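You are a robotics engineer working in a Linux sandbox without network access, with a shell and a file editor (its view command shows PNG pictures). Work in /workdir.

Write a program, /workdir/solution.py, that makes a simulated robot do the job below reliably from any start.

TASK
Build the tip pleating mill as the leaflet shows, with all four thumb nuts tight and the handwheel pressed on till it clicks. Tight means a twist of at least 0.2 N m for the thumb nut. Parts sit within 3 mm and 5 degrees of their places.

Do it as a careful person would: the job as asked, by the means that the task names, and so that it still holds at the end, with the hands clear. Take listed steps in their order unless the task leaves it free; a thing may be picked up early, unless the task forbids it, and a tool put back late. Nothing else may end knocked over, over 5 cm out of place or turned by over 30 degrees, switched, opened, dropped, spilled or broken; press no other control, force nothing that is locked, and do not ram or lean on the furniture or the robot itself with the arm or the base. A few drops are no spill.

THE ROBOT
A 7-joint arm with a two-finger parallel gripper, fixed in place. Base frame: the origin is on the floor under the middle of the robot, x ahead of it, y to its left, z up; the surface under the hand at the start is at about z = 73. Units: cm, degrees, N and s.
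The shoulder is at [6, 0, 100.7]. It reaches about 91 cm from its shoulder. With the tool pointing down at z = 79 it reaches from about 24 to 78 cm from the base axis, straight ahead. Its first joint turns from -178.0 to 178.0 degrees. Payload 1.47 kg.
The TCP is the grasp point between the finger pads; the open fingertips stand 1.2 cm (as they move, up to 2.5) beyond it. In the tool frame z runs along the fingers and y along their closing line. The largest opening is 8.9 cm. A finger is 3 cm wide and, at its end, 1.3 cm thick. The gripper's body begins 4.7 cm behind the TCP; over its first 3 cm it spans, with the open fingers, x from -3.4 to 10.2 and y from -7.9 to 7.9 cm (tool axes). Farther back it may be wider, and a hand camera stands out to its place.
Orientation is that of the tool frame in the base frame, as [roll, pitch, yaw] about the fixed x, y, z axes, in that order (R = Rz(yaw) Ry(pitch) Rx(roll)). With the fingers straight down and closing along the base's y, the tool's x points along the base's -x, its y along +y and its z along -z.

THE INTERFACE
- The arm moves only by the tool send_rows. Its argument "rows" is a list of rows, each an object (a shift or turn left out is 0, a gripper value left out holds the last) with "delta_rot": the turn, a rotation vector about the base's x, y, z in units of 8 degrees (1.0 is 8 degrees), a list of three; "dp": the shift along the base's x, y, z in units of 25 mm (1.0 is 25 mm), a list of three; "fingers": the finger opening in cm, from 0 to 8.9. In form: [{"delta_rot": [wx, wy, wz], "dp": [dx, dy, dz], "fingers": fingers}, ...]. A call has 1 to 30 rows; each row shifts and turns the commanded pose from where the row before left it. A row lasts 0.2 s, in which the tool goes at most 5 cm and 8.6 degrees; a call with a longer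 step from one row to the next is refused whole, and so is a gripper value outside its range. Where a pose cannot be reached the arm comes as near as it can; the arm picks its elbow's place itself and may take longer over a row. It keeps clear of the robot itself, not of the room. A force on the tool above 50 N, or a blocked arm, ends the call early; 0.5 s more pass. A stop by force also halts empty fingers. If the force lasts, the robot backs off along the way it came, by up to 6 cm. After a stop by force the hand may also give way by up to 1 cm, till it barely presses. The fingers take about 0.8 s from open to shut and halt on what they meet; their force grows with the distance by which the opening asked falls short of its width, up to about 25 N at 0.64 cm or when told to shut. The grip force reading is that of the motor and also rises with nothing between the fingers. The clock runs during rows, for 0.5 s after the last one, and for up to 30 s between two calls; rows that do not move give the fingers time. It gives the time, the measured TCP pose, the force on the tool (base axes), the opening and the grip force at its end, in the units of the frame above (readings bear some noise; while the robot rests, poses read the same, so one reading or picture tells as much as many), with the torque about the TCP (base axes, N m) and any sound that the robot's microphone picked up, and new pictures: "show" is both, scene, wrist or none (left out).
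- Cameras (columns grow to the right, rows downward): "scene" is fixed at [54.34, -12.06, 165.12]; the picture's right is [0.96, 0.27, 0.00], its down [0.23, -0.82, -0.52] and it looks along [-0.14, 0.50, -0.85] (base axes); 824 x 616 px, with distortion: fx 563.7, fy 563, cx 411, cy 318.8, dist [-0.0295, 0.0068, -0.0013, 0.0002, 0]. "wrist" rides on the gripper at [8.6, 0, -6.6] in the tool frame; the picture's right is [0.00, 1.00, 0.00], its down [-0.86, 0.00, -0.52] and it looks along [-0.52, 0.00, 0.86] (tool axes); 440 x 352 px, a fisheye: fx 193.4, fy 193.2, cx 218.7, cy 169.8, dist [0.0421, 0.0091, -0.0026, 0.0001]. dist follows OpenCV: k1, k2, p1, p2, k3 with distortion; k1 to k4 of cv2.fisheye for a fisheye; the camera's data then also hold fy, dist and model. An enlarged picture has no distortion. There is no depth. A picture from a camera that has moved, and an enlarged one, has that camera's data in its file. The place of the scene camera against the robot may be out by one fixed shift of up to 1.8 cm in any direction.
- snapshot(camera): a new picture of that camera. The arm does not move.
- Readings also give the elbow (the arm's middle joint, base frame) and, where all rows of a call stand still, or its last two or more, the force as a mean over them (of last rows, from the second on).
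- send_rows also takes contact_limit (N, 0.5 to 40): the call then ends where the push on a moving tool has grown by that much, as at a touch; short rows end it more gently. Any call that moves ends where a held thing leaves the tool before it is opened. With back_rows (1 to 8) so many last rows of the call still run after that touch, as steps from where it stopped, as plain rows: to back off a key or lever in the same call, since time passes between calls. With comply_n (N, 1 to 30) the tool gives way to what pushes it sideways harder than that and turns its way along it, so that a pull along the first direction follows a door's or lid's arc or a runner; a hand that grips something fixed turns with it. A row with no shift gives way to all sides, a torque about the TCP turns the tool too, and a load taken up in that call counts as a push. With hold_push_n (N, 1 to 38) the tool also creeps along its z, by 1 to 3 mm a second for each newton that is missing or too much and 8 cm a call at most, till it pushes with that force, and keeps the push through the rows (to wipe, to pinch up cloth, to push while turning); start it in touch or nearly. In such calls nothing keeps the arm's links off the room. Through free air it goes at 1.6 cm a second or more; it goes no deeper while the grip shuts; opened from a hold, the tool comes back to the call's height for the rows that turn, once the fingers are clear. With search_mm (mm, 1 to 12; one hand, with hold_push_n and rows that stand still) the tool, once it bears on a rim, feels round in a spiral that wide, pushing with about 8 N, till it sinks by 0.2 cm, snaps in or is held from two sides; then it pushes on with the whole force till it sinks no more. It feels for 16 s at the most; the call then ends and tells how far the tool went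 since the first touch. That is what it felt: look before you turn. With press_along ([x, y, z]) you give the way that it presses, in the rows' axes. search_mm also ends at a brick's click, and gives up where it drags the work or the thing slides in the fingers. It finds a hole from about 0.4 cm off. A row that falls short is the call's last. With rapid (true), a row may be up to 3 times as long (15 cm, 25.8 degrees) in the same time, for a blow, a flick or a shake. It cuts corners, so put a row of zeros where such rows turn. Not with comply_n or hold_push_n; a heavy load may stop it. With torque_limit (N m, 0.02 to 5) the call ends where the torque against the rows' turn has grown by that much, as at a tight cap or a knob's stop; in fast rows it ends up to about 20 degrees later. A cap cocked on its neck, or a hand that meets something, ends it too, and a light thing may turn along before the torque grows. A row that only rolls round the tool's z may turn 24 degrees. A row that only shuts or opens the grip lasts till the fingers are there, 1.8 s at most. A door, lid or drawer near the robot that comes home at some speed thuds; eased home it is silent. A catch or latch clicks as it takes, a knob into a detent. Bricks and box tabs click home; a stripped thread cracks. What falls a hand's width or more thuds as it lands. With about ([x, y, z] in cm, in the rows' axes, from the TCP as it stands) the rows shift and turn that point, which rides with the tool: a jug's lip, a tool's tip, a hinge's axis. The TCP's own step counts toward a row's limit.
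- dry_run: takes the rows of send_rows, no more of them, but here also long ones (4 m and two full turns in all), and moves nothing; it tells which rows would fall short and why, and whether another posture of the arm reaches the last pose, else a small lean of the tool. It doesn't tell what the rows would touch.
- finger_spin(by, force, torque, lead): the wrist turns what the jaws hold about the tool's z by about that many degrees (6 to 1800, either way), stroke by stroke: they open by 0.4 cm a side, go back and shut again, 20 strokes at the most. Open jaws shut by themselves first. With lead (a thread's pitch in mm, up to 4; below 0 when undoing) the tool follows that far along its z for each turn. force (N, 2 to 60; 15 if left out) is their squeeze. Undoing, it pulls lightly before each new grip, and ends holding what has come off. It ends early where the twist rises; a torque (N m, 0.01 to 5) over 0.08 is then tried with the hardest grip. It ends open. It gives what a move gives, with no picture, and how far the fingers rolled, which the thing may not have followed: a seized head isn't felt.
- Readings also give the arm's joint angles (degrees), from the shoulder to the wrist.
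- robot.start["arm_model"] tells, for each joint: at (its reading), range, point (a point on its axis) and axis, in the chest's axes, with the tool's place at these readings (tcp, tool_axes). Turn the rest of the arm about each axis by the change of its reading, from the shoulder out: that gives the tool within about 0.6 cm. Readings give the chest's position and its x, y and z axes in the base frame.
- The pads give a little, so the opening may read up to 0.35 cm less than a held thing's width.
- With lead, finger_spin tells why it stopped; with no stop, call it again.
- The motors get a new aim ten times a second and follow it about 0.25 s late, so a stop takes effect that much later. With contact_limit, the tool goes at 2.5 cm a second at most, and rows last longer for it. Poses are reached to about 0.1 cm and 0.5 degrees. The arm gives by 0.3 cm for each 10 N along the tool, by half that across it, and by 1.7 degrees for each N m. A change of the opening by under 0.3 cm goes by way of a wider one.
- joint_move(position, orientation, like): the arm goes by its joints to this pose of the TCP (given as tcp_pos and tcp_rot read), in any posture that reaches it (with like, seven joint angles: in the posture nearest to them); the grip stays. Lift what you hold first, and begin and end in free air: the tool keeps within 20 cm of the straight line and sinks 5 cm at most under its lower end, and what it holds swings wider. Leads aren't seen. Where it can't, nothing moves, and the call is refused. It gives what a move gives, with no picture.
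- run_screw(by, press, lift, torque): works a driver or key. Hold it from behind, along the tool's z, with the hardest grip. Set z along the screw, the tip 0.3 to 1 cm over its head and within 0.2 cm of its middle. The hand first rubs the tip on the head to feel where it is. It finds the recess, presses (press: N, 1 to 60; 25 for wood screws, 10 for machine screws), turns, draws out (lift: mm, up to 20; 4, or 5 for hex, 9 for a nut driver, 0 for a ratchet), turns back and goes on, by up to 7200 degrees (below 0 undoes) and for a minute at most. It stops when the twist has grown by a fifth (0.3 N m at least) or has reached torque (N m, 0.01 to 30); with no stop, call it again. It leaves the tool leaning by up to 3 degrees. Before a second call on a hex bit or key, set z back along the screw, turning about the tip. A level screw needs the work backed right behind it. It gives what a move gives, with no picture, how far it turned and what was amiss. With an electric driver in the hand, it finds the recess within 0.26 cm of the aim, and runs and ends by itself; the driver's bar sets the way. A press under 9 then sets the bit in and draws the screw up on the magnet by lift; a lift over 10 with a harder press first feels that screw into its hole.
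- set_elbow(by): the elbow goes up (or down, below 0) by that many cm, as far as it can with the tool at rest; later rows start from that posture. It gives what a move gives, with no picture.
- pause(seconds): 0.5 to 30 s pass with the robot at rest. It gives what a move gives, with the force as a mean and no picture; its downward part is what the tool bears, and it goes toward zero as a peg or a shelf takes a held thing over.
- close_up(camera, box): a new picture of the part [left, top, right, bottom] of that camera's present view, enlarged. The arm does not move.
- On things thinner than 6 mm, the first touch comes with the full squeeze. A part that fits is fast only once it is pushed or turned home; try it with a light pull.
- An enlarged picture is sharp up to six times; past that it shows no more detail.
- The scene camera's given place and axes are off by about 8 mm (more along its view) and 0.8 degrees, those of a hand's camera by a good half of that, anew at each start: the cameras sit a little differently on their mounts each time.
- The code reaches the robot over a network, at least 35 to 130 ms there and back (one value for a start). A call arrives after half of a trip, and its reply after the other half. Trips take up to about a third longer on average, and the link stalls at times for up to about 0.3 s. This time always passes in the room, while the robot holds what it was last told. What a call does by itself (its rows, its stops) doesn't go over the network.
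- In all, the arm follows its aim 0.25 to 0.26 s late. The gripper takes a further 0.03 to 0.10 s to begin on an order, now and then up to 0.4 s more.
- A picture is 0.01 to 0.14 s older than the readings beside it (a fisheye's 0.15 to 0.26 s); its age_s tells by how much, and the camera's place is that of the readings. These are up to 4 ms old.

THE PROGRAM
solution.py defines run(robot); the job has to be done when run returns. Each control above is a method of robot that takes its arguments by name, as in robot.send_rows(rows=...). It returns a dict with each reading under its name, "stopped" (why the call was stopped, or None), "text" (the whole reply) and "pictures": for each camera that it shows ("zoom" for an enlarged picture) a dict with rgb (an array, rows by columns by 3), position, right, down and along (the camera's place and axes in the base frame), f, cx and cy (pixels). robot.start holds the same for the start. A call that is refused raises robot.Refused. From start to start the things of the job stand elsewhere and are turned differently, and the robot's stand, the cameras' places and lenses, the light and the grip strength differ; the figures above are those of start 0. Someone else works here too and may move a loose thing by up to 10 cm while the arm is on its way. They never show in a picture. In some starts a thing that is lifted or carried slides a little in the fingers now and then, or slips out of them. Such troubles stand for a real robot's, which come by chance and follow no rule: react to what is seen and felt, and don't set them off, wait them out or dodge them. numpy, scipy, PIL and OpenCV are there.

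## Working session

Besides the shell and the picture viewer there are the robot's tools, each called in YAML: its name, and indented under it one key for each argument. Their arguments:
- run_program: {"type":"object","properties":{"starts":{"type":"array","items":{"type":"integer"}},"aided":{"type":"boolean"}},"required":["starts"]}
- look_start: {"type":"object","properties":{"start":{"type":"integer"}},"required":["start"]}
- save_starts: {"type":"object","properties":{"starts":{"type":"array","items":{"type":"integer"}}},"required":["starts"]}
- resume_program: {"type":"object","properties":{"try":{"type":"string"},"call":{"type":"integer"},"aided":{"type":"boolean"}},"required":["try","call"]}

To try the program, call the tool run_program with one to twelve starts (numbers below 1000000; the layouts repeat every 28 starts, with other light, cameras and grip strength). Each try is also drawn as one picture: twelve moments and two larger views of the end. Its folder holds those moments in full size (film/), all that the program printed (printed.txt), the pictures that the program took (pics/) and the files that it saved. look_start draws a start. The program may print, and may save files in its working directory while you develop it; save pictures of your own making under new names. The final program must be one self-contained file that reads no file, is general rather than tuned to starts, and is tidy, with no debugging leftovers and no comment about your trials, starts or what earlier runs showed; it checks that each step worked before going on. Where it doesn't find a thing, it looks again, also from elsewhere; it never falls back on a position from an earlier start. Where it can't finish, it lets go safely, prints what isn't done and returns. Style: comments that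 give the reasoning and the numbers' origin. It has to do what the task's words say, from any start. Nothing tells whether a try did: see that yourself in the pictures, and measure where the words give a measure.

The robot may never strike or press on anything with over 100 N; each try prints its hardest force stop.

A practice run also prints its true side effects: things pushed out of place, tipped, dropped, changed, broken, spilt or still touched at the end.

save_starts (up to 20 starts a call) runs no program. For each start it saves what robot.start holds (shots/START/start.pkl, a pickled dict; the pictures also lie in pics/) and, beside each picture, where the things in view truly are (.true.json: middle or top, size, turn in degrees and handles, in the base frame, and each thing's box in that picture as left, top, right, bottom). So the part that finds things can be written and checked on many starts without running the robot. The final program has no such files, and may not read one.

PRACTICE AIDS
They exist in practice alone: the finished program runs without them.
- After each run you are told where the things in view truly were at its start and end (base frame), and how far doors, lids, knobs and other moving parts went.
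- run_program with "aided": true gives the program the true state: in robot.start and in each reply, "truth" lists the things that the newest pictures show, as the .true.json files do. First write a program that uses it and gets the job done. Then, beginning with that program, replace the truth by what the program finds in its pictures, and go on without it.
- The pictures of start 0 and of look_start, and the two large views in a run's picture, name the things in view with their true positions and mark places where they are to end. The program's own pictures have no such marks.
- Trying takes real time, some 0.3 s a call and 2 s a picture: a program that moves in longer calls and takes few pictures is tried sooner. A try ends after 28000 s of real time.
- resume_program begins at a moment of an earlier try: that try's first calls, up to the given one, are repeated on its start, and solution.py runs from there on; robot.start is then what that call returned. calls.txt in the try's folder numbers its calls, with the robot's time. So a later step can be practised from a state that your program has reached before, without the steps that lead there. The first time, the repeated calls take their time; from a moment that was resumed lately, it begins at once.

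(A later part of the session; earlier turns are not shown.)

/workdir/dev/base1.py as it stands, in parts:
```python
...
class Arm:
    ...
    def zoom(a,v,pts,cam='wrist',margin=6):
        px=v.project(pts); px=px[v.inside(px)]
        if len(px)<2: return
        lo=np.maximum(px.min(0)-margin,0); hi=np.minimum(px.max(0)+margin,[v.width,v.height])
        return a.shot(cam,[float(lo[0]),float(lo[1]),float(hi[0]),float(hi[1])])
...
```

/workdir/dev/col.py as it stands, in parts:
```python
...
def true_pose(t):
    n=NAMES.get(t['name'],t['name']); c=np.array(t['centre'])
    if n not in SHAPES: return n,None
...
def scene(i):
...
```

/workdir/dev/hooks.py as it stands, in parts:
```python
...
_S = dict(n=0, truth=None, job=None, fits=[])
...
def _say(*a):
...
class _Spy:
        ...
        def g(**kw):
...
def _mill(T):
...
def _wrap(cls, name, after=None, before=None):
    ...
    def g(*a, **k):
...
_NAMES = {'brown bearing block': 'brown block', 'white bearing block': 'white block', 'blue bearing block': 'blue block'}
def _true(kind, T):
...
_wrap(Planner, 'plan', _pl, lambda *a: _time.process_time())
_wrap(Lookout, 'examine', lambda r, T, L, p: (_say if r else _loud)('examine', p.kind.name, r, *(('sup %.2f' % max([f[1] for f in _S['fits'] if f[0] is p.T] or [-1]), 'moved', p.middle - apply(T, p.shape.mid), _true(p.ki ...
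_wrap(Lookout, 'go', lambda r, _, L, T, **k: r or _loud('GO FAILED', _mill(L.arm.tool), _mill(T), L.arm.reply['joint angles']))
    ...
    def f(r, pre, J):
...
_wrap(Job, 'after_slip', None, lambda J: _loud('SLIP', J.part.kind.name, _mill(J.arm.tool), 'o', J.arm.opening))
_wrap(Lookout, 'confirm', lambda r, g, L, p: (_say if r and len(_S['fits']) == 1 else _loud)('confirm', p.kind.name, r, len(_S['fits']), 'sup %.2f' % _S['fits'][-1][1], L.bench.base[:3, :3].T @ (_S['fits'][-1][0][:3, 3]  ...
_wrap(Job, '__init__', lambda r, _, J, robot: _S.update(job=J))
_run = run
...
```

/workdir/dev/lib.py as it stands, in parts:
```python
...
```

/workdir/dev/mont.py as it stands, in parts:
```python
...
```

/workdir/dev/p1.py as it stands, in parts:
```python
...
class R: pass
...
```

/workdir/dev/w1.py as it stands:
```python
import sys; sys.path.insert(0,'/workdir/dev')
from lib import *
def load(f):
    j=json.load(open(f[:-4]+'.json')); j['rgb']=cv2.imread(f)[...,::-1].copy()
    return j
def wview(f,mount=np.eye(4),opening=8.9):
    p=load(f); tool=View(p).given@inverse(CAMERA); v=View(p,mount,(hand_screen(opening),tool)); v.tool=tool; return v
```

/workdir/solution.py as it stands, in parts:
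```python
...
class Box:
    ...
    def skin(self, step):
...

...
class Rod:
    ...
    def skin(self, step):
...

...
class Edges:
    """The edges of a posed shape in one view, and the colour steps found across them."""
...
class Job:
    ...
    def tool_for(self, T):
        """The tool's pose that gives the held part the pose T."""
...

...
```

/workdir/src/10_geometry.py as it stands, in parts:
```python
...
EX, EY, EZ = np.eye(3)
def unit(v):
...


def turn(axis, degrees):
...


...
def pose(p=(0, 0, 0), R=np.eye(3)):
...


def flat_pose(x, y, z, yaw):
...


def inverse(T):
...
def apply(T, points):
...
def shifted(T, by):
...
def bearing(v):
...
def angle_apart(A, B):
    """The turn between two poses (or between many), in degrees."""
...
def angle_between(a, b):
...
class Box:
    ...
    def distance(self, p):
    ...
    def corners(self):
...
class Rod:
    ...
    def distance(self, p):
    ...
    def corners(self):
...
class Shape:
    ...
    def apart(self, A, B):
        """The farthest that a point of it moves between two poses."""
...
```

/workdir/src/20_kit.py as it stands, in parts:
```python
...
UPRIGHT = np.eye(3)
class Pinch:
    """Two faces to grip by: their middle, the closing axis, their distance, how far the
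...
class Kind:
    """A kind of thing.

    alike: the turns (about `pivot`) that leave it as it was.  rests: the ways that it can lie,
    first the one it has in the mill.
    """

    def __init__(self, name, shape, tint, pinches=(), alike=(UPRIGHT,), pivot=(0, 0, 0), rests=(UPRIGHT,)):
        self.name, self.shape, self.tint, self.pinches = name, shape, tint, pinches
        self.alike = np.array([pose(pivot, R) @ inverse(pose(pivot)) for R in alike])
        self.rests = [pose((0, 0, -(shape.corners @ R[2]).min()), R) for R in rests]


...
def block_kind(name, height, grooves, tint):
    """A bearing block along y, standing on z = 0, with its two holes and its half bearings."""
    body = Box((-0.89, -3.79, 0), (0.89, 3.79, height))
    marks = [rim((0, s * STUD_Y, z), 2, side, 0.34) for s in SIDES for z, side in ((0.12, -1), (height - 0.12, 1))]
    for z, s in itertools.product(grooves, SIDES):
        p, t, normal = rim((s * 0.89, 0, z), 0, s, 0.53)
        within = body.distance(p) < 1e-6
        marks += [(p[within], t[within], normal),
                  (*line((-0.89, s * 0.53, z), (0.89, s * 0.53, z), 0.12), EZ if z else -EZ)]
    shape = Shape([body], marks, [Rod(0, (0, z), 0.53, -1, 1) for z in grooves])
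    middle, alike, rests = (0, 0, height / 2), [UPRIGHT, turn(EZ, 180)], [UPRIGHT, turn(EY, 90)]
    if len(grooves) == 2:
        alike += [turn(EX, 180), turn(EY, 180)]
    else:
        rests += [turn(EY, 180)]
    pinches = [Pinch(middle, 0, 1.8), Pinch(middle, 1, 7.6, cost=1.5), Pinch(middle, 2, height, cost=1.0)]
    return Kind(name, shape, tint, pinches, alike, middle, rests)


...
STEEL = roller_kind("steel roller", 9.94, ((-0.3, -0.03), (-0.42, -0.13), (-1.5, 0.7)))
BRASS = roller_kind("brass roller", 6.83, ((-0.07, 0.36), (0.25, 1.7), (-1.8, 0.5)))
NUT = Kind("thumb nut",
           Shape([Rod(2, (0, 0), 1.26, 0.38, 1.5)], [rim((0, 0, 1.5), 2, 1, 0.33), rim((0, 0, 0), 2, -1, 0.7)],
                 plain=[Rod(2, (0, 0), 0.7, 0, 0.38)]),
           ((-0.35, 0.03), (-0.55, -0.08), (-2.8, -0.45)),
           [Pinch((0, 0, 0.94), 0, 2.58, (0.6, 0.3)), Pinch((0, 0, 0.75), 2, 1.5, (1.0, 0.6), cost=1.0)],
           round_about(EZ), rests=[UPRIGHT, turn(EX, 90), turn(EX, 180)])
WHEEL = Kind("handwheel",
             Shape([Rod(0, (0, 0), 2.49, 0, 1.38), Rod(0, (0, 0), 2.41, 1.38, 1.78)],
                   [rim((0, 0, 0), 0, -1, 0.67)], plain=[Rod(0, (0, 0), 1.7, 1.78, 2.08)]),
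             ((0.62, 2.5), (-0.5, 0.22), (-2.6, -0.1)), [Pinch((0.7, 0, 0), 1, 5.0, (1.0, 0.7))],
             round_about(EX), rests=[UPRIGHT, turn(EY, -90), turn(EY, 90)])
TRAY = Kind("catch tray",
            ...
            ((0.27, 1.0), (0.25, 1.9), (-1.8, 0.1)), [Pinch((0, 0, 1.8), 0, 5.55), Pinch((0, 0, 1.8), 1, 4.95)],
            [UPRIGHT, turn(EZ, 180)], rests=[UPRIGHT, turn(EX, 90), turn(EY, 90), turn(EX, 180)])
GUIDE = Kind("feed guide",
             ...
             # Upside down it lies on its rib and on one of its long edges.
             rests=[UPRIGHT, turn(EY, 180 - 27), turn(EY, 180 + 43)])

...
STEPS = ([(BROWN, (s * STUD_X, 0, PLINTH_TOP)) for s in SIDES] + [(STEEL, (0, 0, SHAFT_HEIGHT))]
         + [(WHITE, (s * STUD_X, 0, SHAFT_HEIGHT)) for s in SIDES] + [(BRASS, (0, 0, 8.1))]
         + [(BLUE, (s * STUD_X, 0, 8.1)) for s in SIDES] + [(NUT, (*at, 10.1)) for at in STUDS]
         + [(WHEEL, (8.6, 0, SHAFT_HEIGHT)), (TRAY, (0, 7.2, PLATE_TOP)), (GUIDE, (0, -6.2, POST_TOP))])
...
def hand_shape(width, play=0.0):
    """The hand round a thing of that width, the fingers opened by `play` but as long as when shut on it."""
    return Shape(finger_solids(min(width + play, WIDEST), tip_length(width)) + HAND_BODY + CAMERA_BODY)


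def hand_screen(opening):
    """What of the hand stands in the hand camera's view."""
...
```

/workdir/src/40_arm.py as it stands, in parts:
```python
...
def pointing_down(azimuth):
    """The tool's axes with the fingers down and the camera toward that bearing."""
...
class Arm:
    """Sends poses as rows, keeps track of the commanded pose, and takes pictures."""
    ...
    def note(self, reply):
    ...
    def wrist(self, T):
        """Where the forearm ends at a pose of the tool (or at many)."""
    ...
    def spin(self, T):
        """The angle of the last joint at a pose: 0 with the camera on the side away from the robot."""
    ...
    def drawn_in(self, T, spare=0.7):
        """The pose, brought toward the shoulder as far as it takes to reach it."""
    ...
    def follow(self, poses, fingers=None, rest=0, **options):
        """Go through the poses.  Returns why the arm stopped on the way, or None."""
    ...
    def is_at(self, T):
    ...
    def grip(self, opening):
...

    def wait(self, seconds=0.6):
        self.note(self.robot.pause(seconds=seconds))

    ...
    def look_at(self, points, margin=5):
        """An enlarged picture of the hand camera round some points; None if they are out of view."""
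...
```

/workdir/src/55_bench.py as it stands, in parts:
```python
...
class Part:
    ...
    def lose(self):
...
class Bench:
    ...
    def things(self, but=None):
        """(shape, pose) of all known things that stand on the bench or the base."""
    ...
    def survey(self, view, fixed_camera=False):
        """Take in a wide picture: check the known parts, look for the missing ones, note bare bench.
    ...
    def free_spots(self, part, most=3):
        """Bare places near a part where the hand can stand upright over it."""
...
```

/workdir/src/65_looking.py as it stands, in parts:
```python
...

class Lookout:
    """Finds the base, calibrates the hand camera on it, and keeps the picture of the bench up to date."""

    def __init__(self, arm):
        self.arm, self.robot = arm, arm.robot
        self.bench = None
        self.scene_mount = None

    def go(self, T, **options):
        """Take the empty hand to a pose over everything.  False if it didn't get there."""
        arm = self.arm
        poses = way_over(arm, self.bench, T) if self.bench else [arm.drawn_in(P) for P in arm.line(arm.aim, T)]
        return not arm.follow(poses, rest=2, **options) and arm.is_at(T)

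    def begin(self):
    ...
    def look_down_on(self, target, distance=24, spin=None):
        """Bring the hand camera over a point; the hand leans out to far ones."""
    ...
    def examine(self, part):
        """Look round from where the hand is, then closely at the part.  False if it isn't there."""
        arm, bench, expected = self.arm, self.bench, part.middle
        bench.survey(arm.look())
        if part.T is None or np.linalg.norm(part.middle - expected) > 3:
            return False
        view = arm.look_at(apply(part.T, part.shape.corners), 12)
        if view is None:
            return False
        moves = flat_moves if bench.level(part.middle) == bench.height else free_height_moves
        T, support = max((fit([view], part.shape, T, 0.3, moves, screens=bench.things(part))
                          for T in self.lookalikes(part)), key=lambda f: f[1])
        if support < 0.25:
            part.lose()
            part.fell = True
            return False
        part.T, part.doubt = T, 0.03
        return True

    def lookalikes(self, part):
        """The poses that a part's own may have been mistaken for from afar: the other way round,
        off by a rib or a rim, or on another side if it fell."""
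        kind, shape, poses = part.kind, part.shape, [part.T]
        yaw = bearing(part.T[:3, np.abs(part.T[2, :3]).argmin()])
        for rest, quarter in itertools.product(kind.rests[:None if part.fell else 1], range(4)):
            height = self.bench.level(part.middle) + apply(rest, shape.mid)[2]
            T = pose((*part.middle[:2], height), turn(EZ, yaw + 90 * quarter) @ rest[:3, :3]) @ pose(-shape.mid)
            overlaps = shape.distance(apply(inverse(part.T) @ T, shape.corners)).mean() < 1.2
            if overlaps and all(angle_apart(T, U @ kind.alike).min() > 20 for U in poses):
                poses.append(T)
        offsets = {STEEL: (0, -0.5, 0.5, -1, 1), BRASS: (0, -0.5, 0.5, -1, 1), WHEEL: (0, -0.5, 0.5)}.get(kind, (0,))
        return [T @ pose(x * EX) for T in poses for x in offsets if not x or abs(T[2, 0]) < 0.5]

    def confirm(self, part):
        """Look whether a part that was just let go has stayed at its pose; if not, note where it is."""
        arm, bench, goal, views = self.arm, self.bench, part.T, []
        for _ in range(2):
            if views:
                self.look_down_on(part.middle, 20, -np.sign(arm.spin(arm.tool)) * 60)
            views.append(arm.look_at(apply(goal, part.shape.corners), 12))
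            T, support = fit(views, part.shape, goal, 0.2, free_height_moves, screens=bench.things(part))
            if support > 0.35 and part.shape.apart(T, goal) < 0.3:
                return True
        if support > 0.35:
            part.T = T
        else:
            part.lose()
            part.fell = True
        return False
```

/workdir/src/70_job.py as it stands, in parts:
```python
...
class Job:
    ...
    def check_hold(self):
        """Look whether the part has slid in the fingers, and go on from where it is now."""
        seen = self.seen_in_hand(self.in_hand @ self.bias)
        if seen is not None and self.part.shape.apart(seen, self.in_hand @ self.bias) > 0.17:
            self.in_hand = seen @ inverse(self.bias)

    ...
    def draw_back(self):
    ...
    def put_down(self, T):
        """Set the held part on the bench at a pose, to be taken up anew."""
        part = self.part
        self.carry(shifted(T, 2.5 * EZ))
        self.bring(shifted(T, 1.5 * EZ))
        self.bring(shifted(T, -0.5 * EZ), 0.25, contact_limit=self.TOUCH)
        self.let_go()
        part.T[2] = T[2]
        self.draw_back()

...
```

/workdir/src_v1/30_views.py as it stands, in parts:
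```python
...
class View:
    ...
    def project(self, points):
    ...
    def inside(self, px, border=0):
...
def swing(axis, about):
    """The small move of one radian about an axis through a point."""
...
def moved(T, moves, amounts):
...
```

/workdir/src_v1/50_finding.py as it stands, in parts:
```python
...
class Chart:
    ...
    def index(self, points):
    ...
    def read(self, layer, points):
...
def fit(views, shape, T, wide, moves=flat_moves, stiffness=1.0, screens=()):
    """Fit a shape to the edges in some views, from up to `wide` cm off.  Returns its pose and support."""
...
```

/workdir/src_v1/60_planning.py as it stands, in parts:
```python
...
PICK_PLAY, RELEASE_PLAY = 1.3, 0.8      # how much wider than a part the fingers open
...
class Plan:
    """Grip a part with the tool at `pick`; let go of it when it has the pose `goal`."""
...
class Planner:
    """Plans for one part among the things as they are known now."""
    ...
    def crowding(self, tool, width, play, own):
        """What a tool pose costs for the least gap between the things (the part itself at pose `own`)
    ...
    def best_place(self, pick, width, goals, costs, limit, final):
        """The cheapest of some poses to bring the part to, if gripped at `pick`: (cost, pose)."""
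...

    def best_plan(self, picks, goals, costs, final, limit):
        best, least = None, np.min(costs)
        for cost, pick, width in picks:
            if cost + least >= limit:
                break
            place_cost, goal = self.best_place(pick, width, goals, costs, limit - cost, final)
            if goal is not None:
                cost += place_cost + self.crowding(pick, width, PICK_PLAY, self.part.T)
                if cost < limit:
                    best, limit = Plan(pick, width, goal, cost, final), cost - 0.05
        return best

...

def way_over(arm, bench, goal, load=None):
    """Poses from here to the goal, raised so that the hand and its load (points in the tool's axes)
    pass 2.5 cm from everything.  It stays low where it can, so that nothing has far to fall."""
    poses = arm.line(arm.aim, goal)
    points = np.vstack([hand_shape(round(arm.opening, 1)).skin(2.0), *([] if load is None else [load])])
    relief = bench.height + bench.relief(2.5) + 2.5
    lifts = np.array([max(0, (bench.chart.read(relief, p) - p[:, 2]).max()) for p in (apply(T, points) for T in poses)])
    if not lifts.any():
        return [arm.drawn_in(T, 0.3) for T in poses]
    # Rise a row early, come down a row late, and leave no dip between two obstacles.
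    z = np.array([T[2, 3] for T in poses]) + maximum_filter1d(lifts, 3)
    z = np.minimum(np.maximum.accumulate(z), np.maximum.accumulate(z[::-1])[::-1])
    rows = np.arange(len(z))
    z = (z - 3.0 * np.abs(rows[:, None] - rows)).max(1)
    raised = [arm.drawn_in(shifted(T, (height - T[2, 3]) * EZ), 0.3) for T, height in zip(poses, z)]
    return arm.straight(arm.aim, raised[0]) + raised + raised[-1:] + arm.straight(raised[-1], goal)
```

```bash
cd /workdir && python - <<'E'
def sub(f,a,b):
    s=open(f).read(); assert s.count(a)==1,(f,a,s.count(a)); open(f,'w').write(s.replace(a,b))
k='src/20_kit.py'
sub(k,'''    first the one it has in the mill.
    """

    def __init__(self, name, shape, tint, pinches=(), alike=(UPRIGHT,), pivot=(0, 0, 0), rests=(UPRIGHT,)):
        self.name, self.shape, self.tint, self.pinches = name, shape, tint, pinches
        self.alike = np.array([pose(pivot, R) @ inverse(pose(pivot)) for R in alike])
        self.rests = [pose((0, 0, -(shape.corners @ R[2]).min()), R) for R in rests]
''','''    first the one it has in the mill.  sway: the tilt from which it still falls back into each.
    """

    def __init__(self, name, shape, tint, pinches=(), alike=(UPRIGHT,), pivot=(0, 0, 0), rests=(UPRIGHT,), sway=(0,)):
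        self.name, self.shape, self.tint, self.pinches, self.sway = name, shape, tint, pinches, np.array(sway)
        self.alike = np.array([pose(pivot, R) @ inverse(pose(pivot)) for R in alike])
        self.rests = [pose((0, 0, -(shape.corners @ R[2]).min()), R) for R in rests]
        self.ups = np.array([(rest @ self.alike)[:, 2, :3] for rest in self.rests])     # the vertical in its axes

    def nearest_rest(self, T):
        """Which of its rests a pose (or each of many) is nearest to, and the tilt from it."""
        cosines = np.einsum("...i,rai->...ra", T[..., 2, :3], self.ups).max(-1)
        return cosines.argmax(-1), np.degrees(np.arccos(np.clip(cosines.max(-1), -1, 1)))

    def settled(self, T, level):
        """The pose that it falls into from T, on a surface at that level."""
        ups = self.ups.reshape(-1, 3) @ T[:3, :3].T
        up = ups[ups[:, 2].argmax()]
        T = moved(T, [swing(unit(np.cross(up, EZ)), apply(T, self.shape.mid))], [np.radians(angle_between(up, EZ))])
        return shifted(T, (level - apply(T, self.shape.corners)[:, 2].min()) * EZ)
''')
sub(k,'''    return Kind(name, shape, tint, pinches, alike, middle, rests)''','''    sway = [30, 30, 30] if height < 2.5 else [15, 30]       # it topples at atan(width / height)
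    return Kind(name, shape, tint, pinches, alike, middle, rests, sway)''')
sub(k,"rests=[UPRIGHT, turn(EX, 90), turn(EX, 180)])\nWHEEL","rests=[UPRIGHT, turn(EX, 90), turn(EX, 180)], sway=[30, 15, 30])\nWHEEL")
sub(k,"rests=[UPRIGHT, turn(EY, -90), turn(EY, 90)])","rests=[UPRIGHT, turn(EY, -90), turn(EY, 90)], sway=[0, 30, 30])")
sub(k,"rests=[UPRIGHT, turn(EX, 90), turn(EY, 90), turn(EX, 180)])","rests=[UPRIGHT, turn(EX, 90), turn(EY, 90), turn(EX, 180)],\n            sway=[45, 15, 15, 30])")
sub(k,"rests=[UPRIGHT, turn(EY, 180 - 27), turn(EY, 180 + 43)])","rests=[UPRIGHT, turn(EY, 180 - 27), turn(EY, 180 + 43)], sway=[70, 0, 0])")
p='src/60_planning.py'
s=open(p).read()
i=s.index("    def best_plan("); j=s.index("def way_over")
s=s[:i]+'''    def best_plan(self, picks, places, least, final, limit):
        """The cheapest plan under a limit.  places(pick) gives poses and their costs, which are `least` or more."""
        best = None
        for cost, pick, width in picks:
            if cost + least >= limit:
                break
            place_cost, goal = self.best_place(pick, width, *places(pick), limit - cost, final)
            if goal is not None:
                cost += place_cost + self.crowding(pick, width, PICK_PLAY, self.part.T)
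                if cost < limit:
                    best, limit = Plan(pick, width, goal, cost, final), cost - 0.05
        return best

    def asides(self, pick, spots, goal, worth):
        """Poses in which a grasp can set the part down at some spots, and their costs.  It may be let go
        on an edge, to tip into the rest that is wanted; `worth` has a cost for each rest."""
        kind, shape = self.kind, self.part.shape
        poses = TOOL_STANCES @ inverse(pick) @ self.part.T
        rest, tilt = kind.nearest_rest(poses)
        keep = (tilt < kind.sway[rest] + 3) & np.isfinite(worth[rest])
        poses, costs = poses[keep], (worth[rest] + tilt / 20)[keep]
        costs += angle_apart(poses[:, None], goal @ kind.alike).min(1) / 120
        poses[:, :2, 3] = -poses[:, :2, :3] @ shape.mid
        poses[:, 2, 3] = -(poses[:, 2, :3] @ shape.corners.T).min(1)
        return np.concatenate([pose(spot) @ poses for spot in spots]), np.concatenate([costs + 0.5 * k for k in range(len(spots))])

    def plan(self, goal):
        """Straight to the goal if one grasp suits both ends; else to a free place, to be gripped anew."""
        part, picks, goals = self.part, self.picks(), goal @ self.kind.alike
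        direct = self.best_plan(picks, lambda _: (goals, 0.0), 0.0, True, 30)
        spots = self.bench.free_spots(part)
        if not spots or direct and (direct.cost < 6 or part.set_aside):
            return direct
        # The nearer its rest to the one in the mill, the better; round parts may roll.  Moving it
        # without turning it over pays only once.
        worth = 12.0 * np.arange(len(self.kind.rests)) + (10 if self.kind in (STEEL, BRASS, WHEEL) else 4)
        worth[self.kind.nearest_rest(part.T)[0]] += 10 * part.set_aside
        return self.best_plan(picks, lambda pick: self.asides(pick, spots, goal, worth), worth.min(), False,
                              direct.cost if direct else 100) or direct


'''+s[j:]
s=s.replace('''fingers open

''','''fingers open
TOOL_STANCES = np.array([pose(R=pointing_down(azimuth) @ turn(EY, lean))
                         for azimuth in range(0, 360, 30) for lean in range(-60, 61, 15)])

''',1)
open(p,'w').write(s)
j='src/70_job.py'
sub(j,"        part.T[2] = T[2]\n        self.draw_back()","        part.T, part.doubt = part.kind.settled(part.T, apply(T, part.shape.corners)[:, 2].min()), 1.0\n        self.draw_back()")
sub(j,"self.in_hand @ self.bias) > 0.17","self.in_hand @ self.bias) > 0.25")
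l='src/65_looking.py'
s=open(l).read()
i=s.index("    def lookalikes(self, part):"); j=s.index("    def confirm(self")
s=s[:i]+s[j:]
s=s.replace("class Lookout:",'''def lookalikes(kind, T, any_rest=False):
    """The poses that T may have been mistaken for from afar: the other way round, off by a rib or
    a rim, or on another side."""
    shape, poses = kind.shape, [T]
    core = shape.mid * [kind is not STEEL, 1, 1]        # the steel roller's body lies off its middle
    level, yaw = apply(T, shape.corners)[:, 2].min(), bearing(T[:3, np.abs(T[2, :3]).argmin()])
    for rest, quarter in itertools.product(kind.rests[:None if any_rest else 1], range(4)):
        U = pose((*apply(T, core)[:2], level + apply(rest, core)[2]), turn(EZ, yaw + 90 * quarter) @ rest[:3, :3]) @ pose(-core)
        overlaps = shape.distance(apply(inverse(T) @ U, shape.corners)).mean() < 1.2
        if overlaps and all(angle_apart(U, V @ kind.alike).min() > 20 for V in poses):
            poses.append(U)
    offsets = {STEEL: (0, -0.5, 0.5, -1, 1), BRASS: (0, -0.5, 0.5, -1, 1), WHEEL: (0, -0.5, 0.5)}.get(kind, (0,))
    return [U @ pose(x * EX) for U in poses for x in offsets if not x or abs(U[2, 0]) < 0.5]


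class Lookout:''')
s=s.replace("for T in self.lookalikes(part))","for T in lookalikes(part.kind, part.T, part.fell))")
s=s.replace('''        view = arm.look_at(apply(part.T, part.shape.corners), 12)
        if view is None:''','''        poses = lookalikes(part.kind, part.T, part.fell)
        view = arm.look_at(np.vstack([apply(T, part.shape.corners) for T in poses]), 8)
        if view is None:''').replace('''
                          for T in lookalikes(part.kind, part.T, part.fell)), key''',''' for T in poses),
                         key''')
i=s.index("    def confirm(self")
s=s[:i]+'''    def confirm(self, part):
        """Look whether a part that was just let go has stayed at its pose; if not, note where it is."""
        arm, bench, goal, views = self.arm, self.bench, part.T, []
        poses = lookalikes(part.kind, goal)
        for _ in range(2):
            if views:
                self.look_down_on(part.middle, 20, -np.sign(arm.spin(arm.tool)) * 60)
            views.append(arm.look_at(np.vstack([apply(T, part.shape.corners) for T in poses]), 8))
            fits = [fit(views, part.shape, T, 0.2, free_height_moves, screens=bench.things(part)) for T in poses]
            T, support = max(fits, key=lambda f: f[1] + 0.03 * (f is fits[0]))
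            if support > 0.35 and part.shape.apart(T, goal) < 0.3:
                return True
        if support > 0.35:
            part.T = T
        else:
            part.lose()
            part.fell = True
        return False
'''
open(l,'w').write(s)
E
cat dev/p1.py; grep -n calib runs/015_start11/log.txt | cut -c1-150; ls runs/015_start11/pics | sed -n '56,80p' | tr '\n' ' '
```

```text
exec(open('/workdir/dev/col.py').read().split("if __name__")[0])
import time
cv2.setNumThreads(1)
bases=pickle.load(open('/workdir/dev/bases.pkl','rb'))
class R: pass
for i in map(int,sys.argv[1:]):
    v,th,s=scene(i); r=R(); r.start=s; arm=Arm(r)
    b=Bench(bases[i],arm.shoulder); b.survey(v,True)
    th=list(th)
    for p in b.parts:
        k=[j for j,t in enumerate(th) if t[0]==p.kind.name][0]; p.T=th.pop(k)[1]
        if p.kind not in (STEEL,BRASS,WHEEL): p.T[2,3]=73
    out=[];t=time.time();tm=0
    for p,(k,at) in zip(b.parts,STEPS):
        goal=b.base@pose(at); o=k.name[:3]
        for n in range(4):
            t0=time.time(); pl=Planner(arm,b,p).plan(goal); tm=max(tm,time.time()-t0)
            if pl is None: o+=' NONE r%.0f'%np.hypot(p.T[0,3]-6,p.T[1,3]); break
            tl=pl.goal@inverse(p.T)@pl.pick
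            l1,l2=angle_between(pl.pick[:3,2],-EZ),angle_between(tl[:3,2],-EZ)
            if l1>1 or l2>1 or not pl.final or pl.cost>4: o+=' [%s r%.0f w%.1f l%.0f/%.0f s%.1f c%.0f]'%('D' if pl.final else 'A',np.hypot(p.T[0,3]-6,p.T[1,3]),pl.width,l1,l2,arm.slack(pl.pick),pl.cost)
            if os.environ.get('V'):
                P=Planner(arm,b,p); rm=lambda t:b.chart.read(b.room_behind,apply(t,hand_shape(pl.width,1.3).corners)).min()
                print(k.name,pl.final,'%.1f'%pl.cost,np.round([P.comfort(pl.pick[None],pl.width)[0],P.crowding(pl.pick,pl.width,1.3,p.T),P.comfort(tl[None],pl.width,12)[0],P.crowding(tl,pl.width,.8,pl.goal),rm(pl.pick),arm.spin(pl.pick),arm.spin(tl),pl.width],1),(inverse(p.T)@pl.pick)[:3,3])
            p.T=pl.goal; arm.tool=tl; p.set_aside+=1
            if pl.final: break
        p.T=goal; p.placed=True
        if len(o)>3: out.append(o)
    print(i,'%.0fs/%.0f'%(time.time()-t,tm),' '.join(out),flush=True)
1:[12 21s] calib base [47.32 21.9  72.87] -44.53 mount [0.3  0.05 0.22] [-0.09  0.05 -0.53] sup 0.55
2:[12 21s] calib base [46.99 21.58 72.58] 134.93 mount [0.97 0.53 0.76] [ 0.77 -1.01 -0.33] sup 0.26
088_wrist.png 089_zoom.json 089_zoom.png 092_zoom.json 092_zoom.png 096_zoom.json 096_zoom.png 105_zoom.json 105_zoom.png 107_wrist.json 107_wrist.png 108_zoom.json 108_zoom.png 112_zoom.json 112_zoom.png 115_zoom.json 115_zoom.png 123_zoom.json 123_zoom.png 126_wrist.json 126_wrist.png 127_zoom.json 127_zoom.png 130_zoom.json 130_zoom.png 
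```

```bash
cd /workdir && cat > dev/p2.py <<'E'
exec(open('/workdir/dev/col.py').read().split("if __name__")[0])
import time
cv2.setNumThreads(1)
bases=pickle.load(open('/workdir/dev/bases.pkl','rb'))
class R: pass
i=int(sys.argv[1]); rng=np.random.default_rng(i)
v,th,s=scene(i); r=R(); r.start=s; arm=Arm(r)
b=Bench(bases[i],arm.shoulder); b.survey(v,True)
th=list(th)
for p in b.parts:
    k=[j for j,t in enumerate(th) if t[0]==p.kind.name][0]; p.T=th.pop(k)[1]
seen=set()
for p,(k,at) in zip(b.parts,STEPS):
    goal=b.base@pose(at)
    if k not in seen:
      seen.add(k)
      for ri,rest in enumerate(k.rests):
        if ri==0: continue
        p.T=flat_pose(*b.free_spots(p)[0],rng.uniform(0,360))@pose(-apply(rest,k.shape.mid)*[1,1,0])@rest; p.set_aside=0; o='%s rest %d:'%(k.name,ri); t0=time.time()
        for n in range(5):
            pl=Planner(arm,b,p).plan(goal)
            if pl is None: o+=' NONE'; break
            tl=pl.goal@inverse(p.T)@pl.pick
            l1,l2=angle_between(pl.pick[:3,2],-EZ),angle_between(tl[:3,2],-EZ)
            o+=' [%s w%.1f l%.0f/%.0f c%.0f r%d t%.0f]'%('D' if pl.final else 'A',pl.width,l1,l2,pl.cost,*k.nearest_rest(pl.goal))
            if pl.final: break
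            p.T=k.settled(pl.goal,73); arm.tool=tl; p.set_aside+=1
        print(o,'%.0fs'%(time.time()-t0),flush=True)
    p.T=goal; p.placed=True
E
(python dev/p2.py 0 > /tmp/a.txt 2>&1 & python dev/p2.py 5 > /tmp/b.txt 2>&1; wait); cat /tmp/a.txt /tmp/b.txt
python - <<'E'
import sys; sys.path.insert(0,'/workdir/dev')
from w1 import *
exec(open('/workdir/dev/col.py').read().split("def sil")[0].split('\n',1)[1])
for run,st in [('015',0),('015',3),('015',8),('015',11),('015',17),('011',15)]:
    d='/workdir/runs/%s_start%d/'%(run,st); import re
    L=[l for l in open(d+'log.txt') if 'calib' in l]; l=max(L,key=lambda l:float(l.split('sup')[1])); a=[np.fromstring(x,sep=' ') for x in re.findall(r'\[([^\]]*)\]',l)[2:]]
    mount=pose(a[0],Rotation.from_rotvec(a[1],degrees=True).as_matrix())
    P=[true_pose(t) for t in json.load(open(f'/workdir/shots/{st}/pics/000_scene.true.json'))['things']]
    for kind in (STEEL,WHEEL):
      T=[p[1] for p in P if p[0]==kind.name][0]; n=0
      for f in sorted(glob.glob(d+'pics/*zoom.png'))[4:]:
        v=wview(f,mount,4.2 if kind is STEEL else 6.3); px=v.project(apply(T,kind.shape.corners))
        if v.inside(px).mean()>.8 and np.ptp(px[v.inside(px)],axis=0).max()>0.5*max(v.width,v.height):
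            S=lookalikes(kind,T); r=[fit([v],kind.shape,U,.3,free_height_moves) for U in S]
            print(st,kind.name,f[-12:-9],'right %.2f'%max(x[1] for x,U in zip(r,S) if U[:3,0]@T[:3,0]>.9),'wrong %.2f'%max(x[1] for x,U in zip(r,S) if U[:3,0]@T[:3,0]<.9)); n+=1
            if n==2: break
E
```

```text
brown block rest 1: [A w7.6 l15/45 c13 r0 t30] [D w1.8 l0/0 c4 r0 t0] 1s
brown block rest 2: [A w7.6 l0/60 c25 r1 t30] [A w7.6 l0/60 c12 r0 t30] [D w1.8 l0/0 c4 r0 t0] 1s
white block rest 1: [A w7.6 l15/60 c12 r0 t15] [D w1.8 l0/0 c3 r0 t0] 1s
blue block rest 1: [A w7.6 l0/60 c12 r0 t30] [D w7.6 l0/0 c3 r0 t0] 1s
blue block rest 2: [A w7.6 l0/60 c25 r1 t30] [A w7.6 l0/60 c12 r0 t30] [D w7.6 l0/0 c3 r0 t0] 1s
thumb nut rest 1: [A w2.6 l0/60 c10 r0 t30] [D w2.6 l0/0 c1 r0 t0] 2s
thumb nut rest 2: [A w2.6 l0/0 c31 r2 t0] [A w2.6 l0/0 c41 r2 t0] [A w2.6 l0/0 c51 r2 t0] [A w2.6 l0/0 c61 r2 t0] [A w2.6 l0/0 c71 r2 t0] 3s
handwheel rest 1: NONE 0s
handwheel rest 2: [A w5.0 l30/60 c16 r0 t0] [D w5.0 l0/0 c2 r0 t0] 3s
catch tray rest 1: [A w5.5 l15/45 c9 r0 t30] [D w5.5 l0/0 c3 r0 t0] 1s
catch tray rest 2: [A w5.0 l15/45 c9 r0 t30] [D w5.5 l0/0 c3 r0 t0] 2s
catch tray rest 3: [A w5.5 l15/60 c23 r1 t15] [A w5.5 l0/60 c9 r0 t30] [D w5.5 l0/0 c2 r0 t0] 1s
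feed guide rest 1: [A w8.4 l33/60 c21 r0 t60] [D w0.8 l0/0 c3 r0 t0] 1s
feed guide rest 2: [A w8.4 l32/45 c19 r0 t60] [D w0.8 l0/0 c3 r0 t0] 2s
brown block rest 1: [A w7.6 l15/45 c13 r0 t30] [D w1.8 l0/0 c4 r0 t0] 1s
brown block rest 2: [A w7.6 l15/45 c25 r1 t30] [D w7.6 l45/45 c25 r0 t0] 1s
white block rest 1: [A w7.6 l15/60 c12 r0 t15] [D w1.8 l0/0 c3 r0 t0] 1s
blue block rest 1: [A w7.6 l0/60 c12 r0 t30] [D w7.6 l0/0 c3 r0 t0] 1s
blue block rest 2: [A w7.6 l0/60 c25 r1 t30] [A w7.6 l0/60 c12 r0 t30] [D w7.6 l0/0 c3 r0 t0] 1s
thumb nut rest 1: [A w2.6 l0/60 c10 r0 t30] [D w2.6 l0/0 c1 r0 t0] 2s
thumb nut rest 2: [A w2.6 l0/0 c31 r2 t0] [A w2.6 l0/0 c41 r2 t0] [A w2.6 l0/0 c51 r2 t0] [A w2.6 l0/0 c61 r2 t0] [A w2.6 l0/0 c71 r2 t0] 3s
handwheel rest 1: NONE 0s
handwheel rest 2: [A w5.0 l30/60 c15 r0 t0] [D w5.0 l0/0 c2 r0 t0] 3s
catch tray rest 1: [A w5.5 l15/45 c9 r0 t30] [D w5.5 l0/0 c3 r0 t0] 1s
catch tray rest 2: [A w5.0 l15/45 c9 r0 t30] [D w5.5 l0/0 c2 r0 t0] 1s
catch tray rest 3: [A w5.5 l15/60 c22 r1 t15] [D w5.5 l60/30 c21 r0 t0] 1s
feed guide rest 1: [A w8.4 l33/60 c21 r0 t60] [D w0.8 l0/0 c3 r0 t0] 1s
feed guide rest 2: [A w8.4 l17/60 c18 r0 t60] [D w0.8 l0/0 c3 r0 t0] 2s
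0 steel roller 102 right 0.56 wrong 0.57
0 steel roller 106 right 0.54 wrong 0.50
0 handwheel 338 right 0.59 wrong 0.37
0 handwheel 341 right 0.62 wrong 0.44
3 steel roller 055 right 0.52 wrong 0.38
3 steel roller 059 right 0.55 wrong 0.45
3 handwheel 287 right 0.57 wrong 0.32
3 handwheel 290 right 0.63 wrong 0.42
8 steel roller 073 right 0.61 wrong 0.52
8 steel roller 076 right 0.60 wrong 0.53
8 handwheel 299 right 0.65 wrong 0.35
8 handwheel 302 right 0.68 wrong 0.45
11 steel roller 068 right 0.65 wrong 0.54
11 steel roller 072 right 0.58 wrong 0.47
11 handwheel 307 right 0.63 wrong 0.40
11 handwheel 310 right 0.68 wrong 0.40
17 steel roller 056 right 0.57 wrong 0.51
17 steel roller 060 right 0.61 wrong 0.51
17 handwheel 267 right 0.60 wrong 0.42
17 handwheel 270 right 0.53 wrong 0.37
15 steel roller 054 right 0.56 wrong 0.40
15 handwheel 278 right 0.60 wrong 0.52
15 handwheel 282 right 0.61 wrong 0.44
```

```bash
cd /workdir && python dev/mont.py 3 420 runs/015_start0/pics/102_zoom.png runs/015_start0/pics/106_zoom.png runs/015_start17/pics/056_zoom.png
```

```text
(no output)
```

View /workdir/pics/m.png

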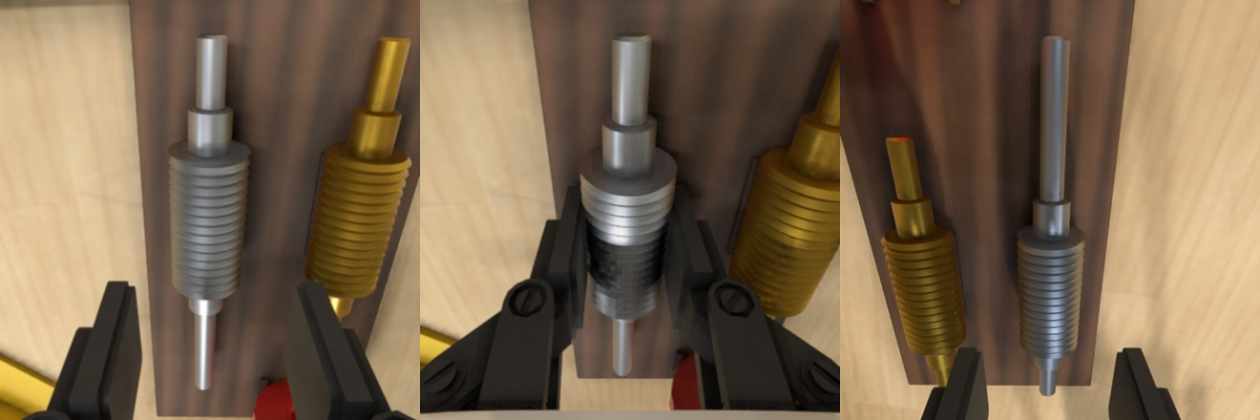

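```bash
cd /workdir && python - <<'E'
def sub(f,a,b):
    s=open(f).read(); assert s.count(a)==1,(f,a,s.count(a)); open(f,'w').write(s.replace(a,b))
k='src/20_kit.py'
sub(k,"[Pinch((0, 0, 0.94), 0, 2.58, (0.6, 0.3)), Pinch((0, 0, 0.75), 2, 1.5, (1.0, 0.6), cost=1.0)],",
 "[Pinch((0, 0, 0.94), 0, 2.58, (0.6, 0.3)), Pinch((0, 0, 0.6), 0, 2.58, (0.6, 0.3), cost=1.5),\n            Pinch((0, 0, 0.75), 2, 1.5, (1.0, 0.6), cost=1.0)],")
sub(k,"(-2.6, -0.1)), [Pinch((0.7, 0, 0), 1, 5.0, (1.0, 0.7))],","(-2.6, -0.1)),\n             [Pinch((0.7, 0, 0), 1, 5.0, (1.0, 0.7)), Pinch((1.2, 0, 0), 1, 5.0, (0.7, 0.4), cost=2.0)],")
p='src/60_planning.py'
sub(p,'''        spots = self.bench.free_spots(part)
        if not spots or direct and (direct.cost < 6 or part.set_aside):''','''        spots, rest = self.bench.free_spots(part), self.kind.nearest_rest(part.T)[0]
        if not spots or direct and (direct.cost < 6 or part.set_aside and rest == 0):''')
sub(p,"worth[self.kind.nearest_rest(part.T)[0]] +=","worth[rest] +=")
sub(p,"keep = (tilt < kind.sway[rest] + 3) & np.isfinite(worth[rest])","keep = tilt < kind.sway[rest] + 3")
f='src/50_finding.py'
open(f,'a').write('''

def best_fit(views, shape, poses, wide, moves=flat_moves, screens=()):
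    """Of the fits from several poses, the one that accounts for the most edge; the first if they are even."""
    def evidence(T, support):
        return (support - 0.25) * sum(e.share.sum() for e in (Edges(v, shape, T, 0.1, screens) for v in views if v) if e.count)

    fits = [fit(views, shape, T, wide, moves, screens=screens) for T in poses]
    return fits[np.argmax([evidence(*f) * (1.03 if f is fits[0] else 1) for f in fits])]
''')
l='src/65_looking.py'
sub(l,'''        T, support = max((fit([view], part.shape, T, 0.3, moves, screens=bench.things(part)) for T in poses),
                         key=lambda f: f[1])''','''        T, support = best_fit([view], part.shape, poses, 0.3, moves, bench.things(part))''')
sub(l,'''            fits = [fit(views, part.shape, T, 0.2, free_height_moves, screens=bench.things(part)) for T in poses]
            T, support = max(fits, key=lambda f: f[1] + 0.03 * (f is fits[0]))
''','''            T, support = best_fit(views, part.shape, poses, 0.2, free_height_moves, bench.things(part))
''')
sub(l,'''        return not arm.follow(poses, rest=2, **options) and arm.is_at(T)
''','''        stopped = arm.follow(poses, rest=2, **options)
        arm.raise_elbow()
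        return not stopped and arm.is_at(T)
''')
a='src/40_arm.py'
sub(a,'''    def wait(self''','''    def raise_elbow(self):
        """The elbow wanders sideways as the hand turns; the reckoning of reach and room takes it to be on top."""
        outward = unit((self.wrist(self.tool) - self.shoulder) * [1, 1, 0])
        if abs(np.cross(outward, self.reply["elbow"] - self.shoulder)[2]) > 10:
            self.note(self.robot.set_elbow(by=20))

    def wait(self''')
h='dev/hooks.py'
s=open(h).read()
s=s.replace("_wrap(Lookout, 'confirm'","#")
s=s.replace("_wrap(Job, '__init__'",'''_S['bf'] = []
_wrap(None, 'best_fit', lambda r, p, *a, **k: _S['bf'].append(r))
_wrap(Lookout, 'confirm', lambda r, g, L, p: (_say if r and len(_S['bf']) == 1 else _loud)('confirm', p.kind.name, r, len(_S['bf']), 'sup %.2f' % _S['bf'][-1][1], L.bench.base[:3, :3].T @ (_S['bf'][-1][0][:3, 3] - g[:3, 3]), _true(p.kind, g)), lambda L, p: (_S['bf'].clear(), p.T)[1])
_wrap(Arm, 'raise_elbow', lambda r, pre, A: A.reply is pre or _say('elbow', pre['elbow'], '>', A.reply['elbow'], A.reply['joint angles'], A.reply['time'] - pre['time']), lambda A: A.reply)
_DROP = float(open('/workdir/dev/drop').read()) if False else @DROP@
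if _DROP:
    _carry = Job.carry
    def carry(self, T):
        rng = _S.setdefault('rng', np.random.default_rng(int(abs(self.bench.base[0, 3] * 1e4))))
        arm = self.arm
        if not self.part.fell and rng.random() < _DROP:
            poses = way_over(arm, self.bench, arm.drawn_in(self.tool_for(T), 0.3), apply(self.in_hand, self.part.shape.skin(1.0)))
            n = int(rng.integers(2, len(poses) + 1))
            arm.follow(poses[:n]); arm.grip(min(self.width + 1.0, 8.9)); arm.wait(1.0); arm.grip(0)
            raise Slipped
        return _carry(self, T)
    Job.carry = carry
    Job.tighten = lambda self, goal: True
    _conf = Lookout.confirm
    Lookout.confirm = lambda self, part: part.kind is NUT or _conf(self, part)
    def _as(r, pre, J):
        k, m = pre; t = _S['truth']
        J.robot.snapshot(camera='scene'); t = _S['truth']
        c = [x for x in (t if isinstance(t, list) else [x for v in t.values() for x in v]) if _NAMES.get(x['name'], x['name']) == k.name]
        _say('  TRUE', [(_mill(pose(x['centre'])).round(1).tolist(), x['tilt']) for x in c])
    _wrap(Job, 'after_slip', _as, lambda J: (J.part.kind, J.arm.tool))
_wrap(Job, '__init__\'''')
s=s.replace("float(open('/workdir/dev/drop').read()) if False else ","")
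s=s.replace("'sup %.2f' % max([f[1] for f in _S['fits'] if f[0] is p.T] or [-1])","'sup %.2f' % _S['bf'][-1][1], 'rest %d tilt %.0f' % p.kind.nearest_rest(p.T)")
open(h,'w').write(s)
E
cat > build.sh <<'E'
cd /workdir; if [ "$1" = final ]; then cat src/*.py > solution.py; else cat src/*.py dev/hooks.py | sed "s/@DROP@/${1:-0}/" > solution.py; fi; python -m py_compile solution.py
E
python dev/p2.py 0 | grep -E "nut|wheel"; sh build.sh 0.3
```

```text
thumb nut rest 1: [A w2.6 l0/60 c10 r0 t30] [D w2.6 l0/0 c1 r0 t0] 2s
thumb nut rest 2: [A w2.6 l0/0 c31 r2 t0] [A w2.6 l0/0 c41 r2 t0] [A w2.6 l0/0 c51 r2 t0] [A w2.6 l0/0 c61 r2 t0] [A w2.6 l0/0 c71 r2 t0] 8s
handwheel rest 1: [D w5.0 l60/30 c17 r0 t0] 2s
handwheel rest 2: [A w5.0 l30/60 c16 r0 t0] [D w5.0 l0/0 c2 r0 t0] 5s
```

```bash
cd /workdir && python - <<'E'
def sub(f,a,b):
    s=open(f).read(); assert s.count(a)==1,(f,a,s.count(a)); open(f,'w').write(s.replace(a,b))
p='src/60_planning.py'
sub(p,"def asides(self, pick, spots, goal, worth):","def asides(self, pick, width, spots, goal, worth):")
sub(p,'''on an edge, to tip into the rest that is wanted; `worth` has a cost for each rest."""''','''on an edge, to tip into the rest that is wanted, or up to 1.2 cm high where the fingers would
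        meet the bench first.  `worth` has a cost for each rest."""''')
sub(p,'''        return np.concatenate([pose(spot) @ poses for spot in spots]), np.concatenate([costs + 0.5 * k for k in range(len(spots))])''',
'''        heights = (poses @ inverse(self.part.T) @ pick)[:, 2]
        fall = np.maximum(0.25 - heights[:, 3] - (heights[:, :3] @ hand_shape(width, PICK_PLAY).corners.T).min(1), 0)
        poses[:, 2, 3] += fall
        costs += np.where(fall < 1.2, 2 * (fall > 0) + 5 * fall, np.inf)
        return (np.concatenate([pose(spot) @ poses for spot in spots]),
                np.concatenate([costs + 0.5 * k for k in range(len(spots))]))''')
sub(p,"*places(pick),","*places(pick, width),")
sub(p,"places(pick) gives","places(pick, width) gives")
sub(p,"lambda _: (goals, 0.0)","lambda *_: (goals, 0.0)")
sub(p,"lambda pick: self.asides(pick, spots","lambda *grasp: self.asides(*grasp, spots")
sub(p,"worth[rest] += 10 * part.set_aside","worth[rest] += 15 * (part.set_aside + (rest > 0))")
j='src/70_job.py'
sub(j,"part.kind.settled(part.T, apply(T, part.shape.corners)[:, 2].min())","part.kind.settled(part.T, self.bench.level(part.middle))")
E
python dev/p2.py 0 ; sh build.sh 0.3
```

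```text
brown block rest 1: [A w7.6 l15/45 c13 r0 t30] [D w1.8 l0/0 c4 r0 t0] 1s
brown block rest 2: [A w7.6 l0/60 c25 r1 t30] [A w7.6 l0/60 c12 r0 t30] [D w1.8 l0/0 c4 r0 t0] 1s
white block rest 1: [A w7.6 l15/60 c12 r0 t15] [D w1.8 l0/0 c3 r0 t0] 1s
blue block rest 1: [A w7.6 l0/60 c12 r0 t30] [D w7.6 l0/0 c3 r0 t0] 1s
blue block rest 2: [A w7.6 l0/60 c25 r1 t30] [A w7.6 l0/60 c12 r0 t30] [D w7.6 l0/0 c3 r0 t0] 1s
thumb nut rest 1: [A w2.6 l0/60 c10 r0 t30] [D w2.6 l0/0 c1 r0 t0] 2s
thumb nut rest 2: [A w2.6 l15/60 c26 r1 t15] [A w2.6 l0/60 c9 r0 t30] [D w2.6 l0/0 c1 r0 t0] 4s
handwheel rest 1: [D w5.0 l60/30 c17 r0 t0] 2s
handwheel rest 2: [A w5.0 l30/60 c16 r0 t0] [D w5.0 l0/0 c2 r0 t0] 6s
catch tray rest 1: [A w5.5 l15/45 c9 r0 t30] [D w5.5 l0/0 c3 r0 t0] 2s
catch tray rest 2: [A w5.0 l15/45 c9 r0 t30] [D w5.5 l0/0 c3 r0 t0] 2s
catch tray rest 3: [A w5.5 l15/60 c23 r1 t15] [A w5.5 l0/60 c9 r0 t30] [D w5.5 l0/0 c2 r0 t0] 2s
feed guide rest 1: [A w8.4 l33/60 c21 r0 t60] [D w0.8 l0/0 c3 r0 t0] 1s
feed guide rest 2: [A w8.4 l32/45 c19 r0 t60] [D w0.8 l0/0 c3 r0 t0] 2s
```

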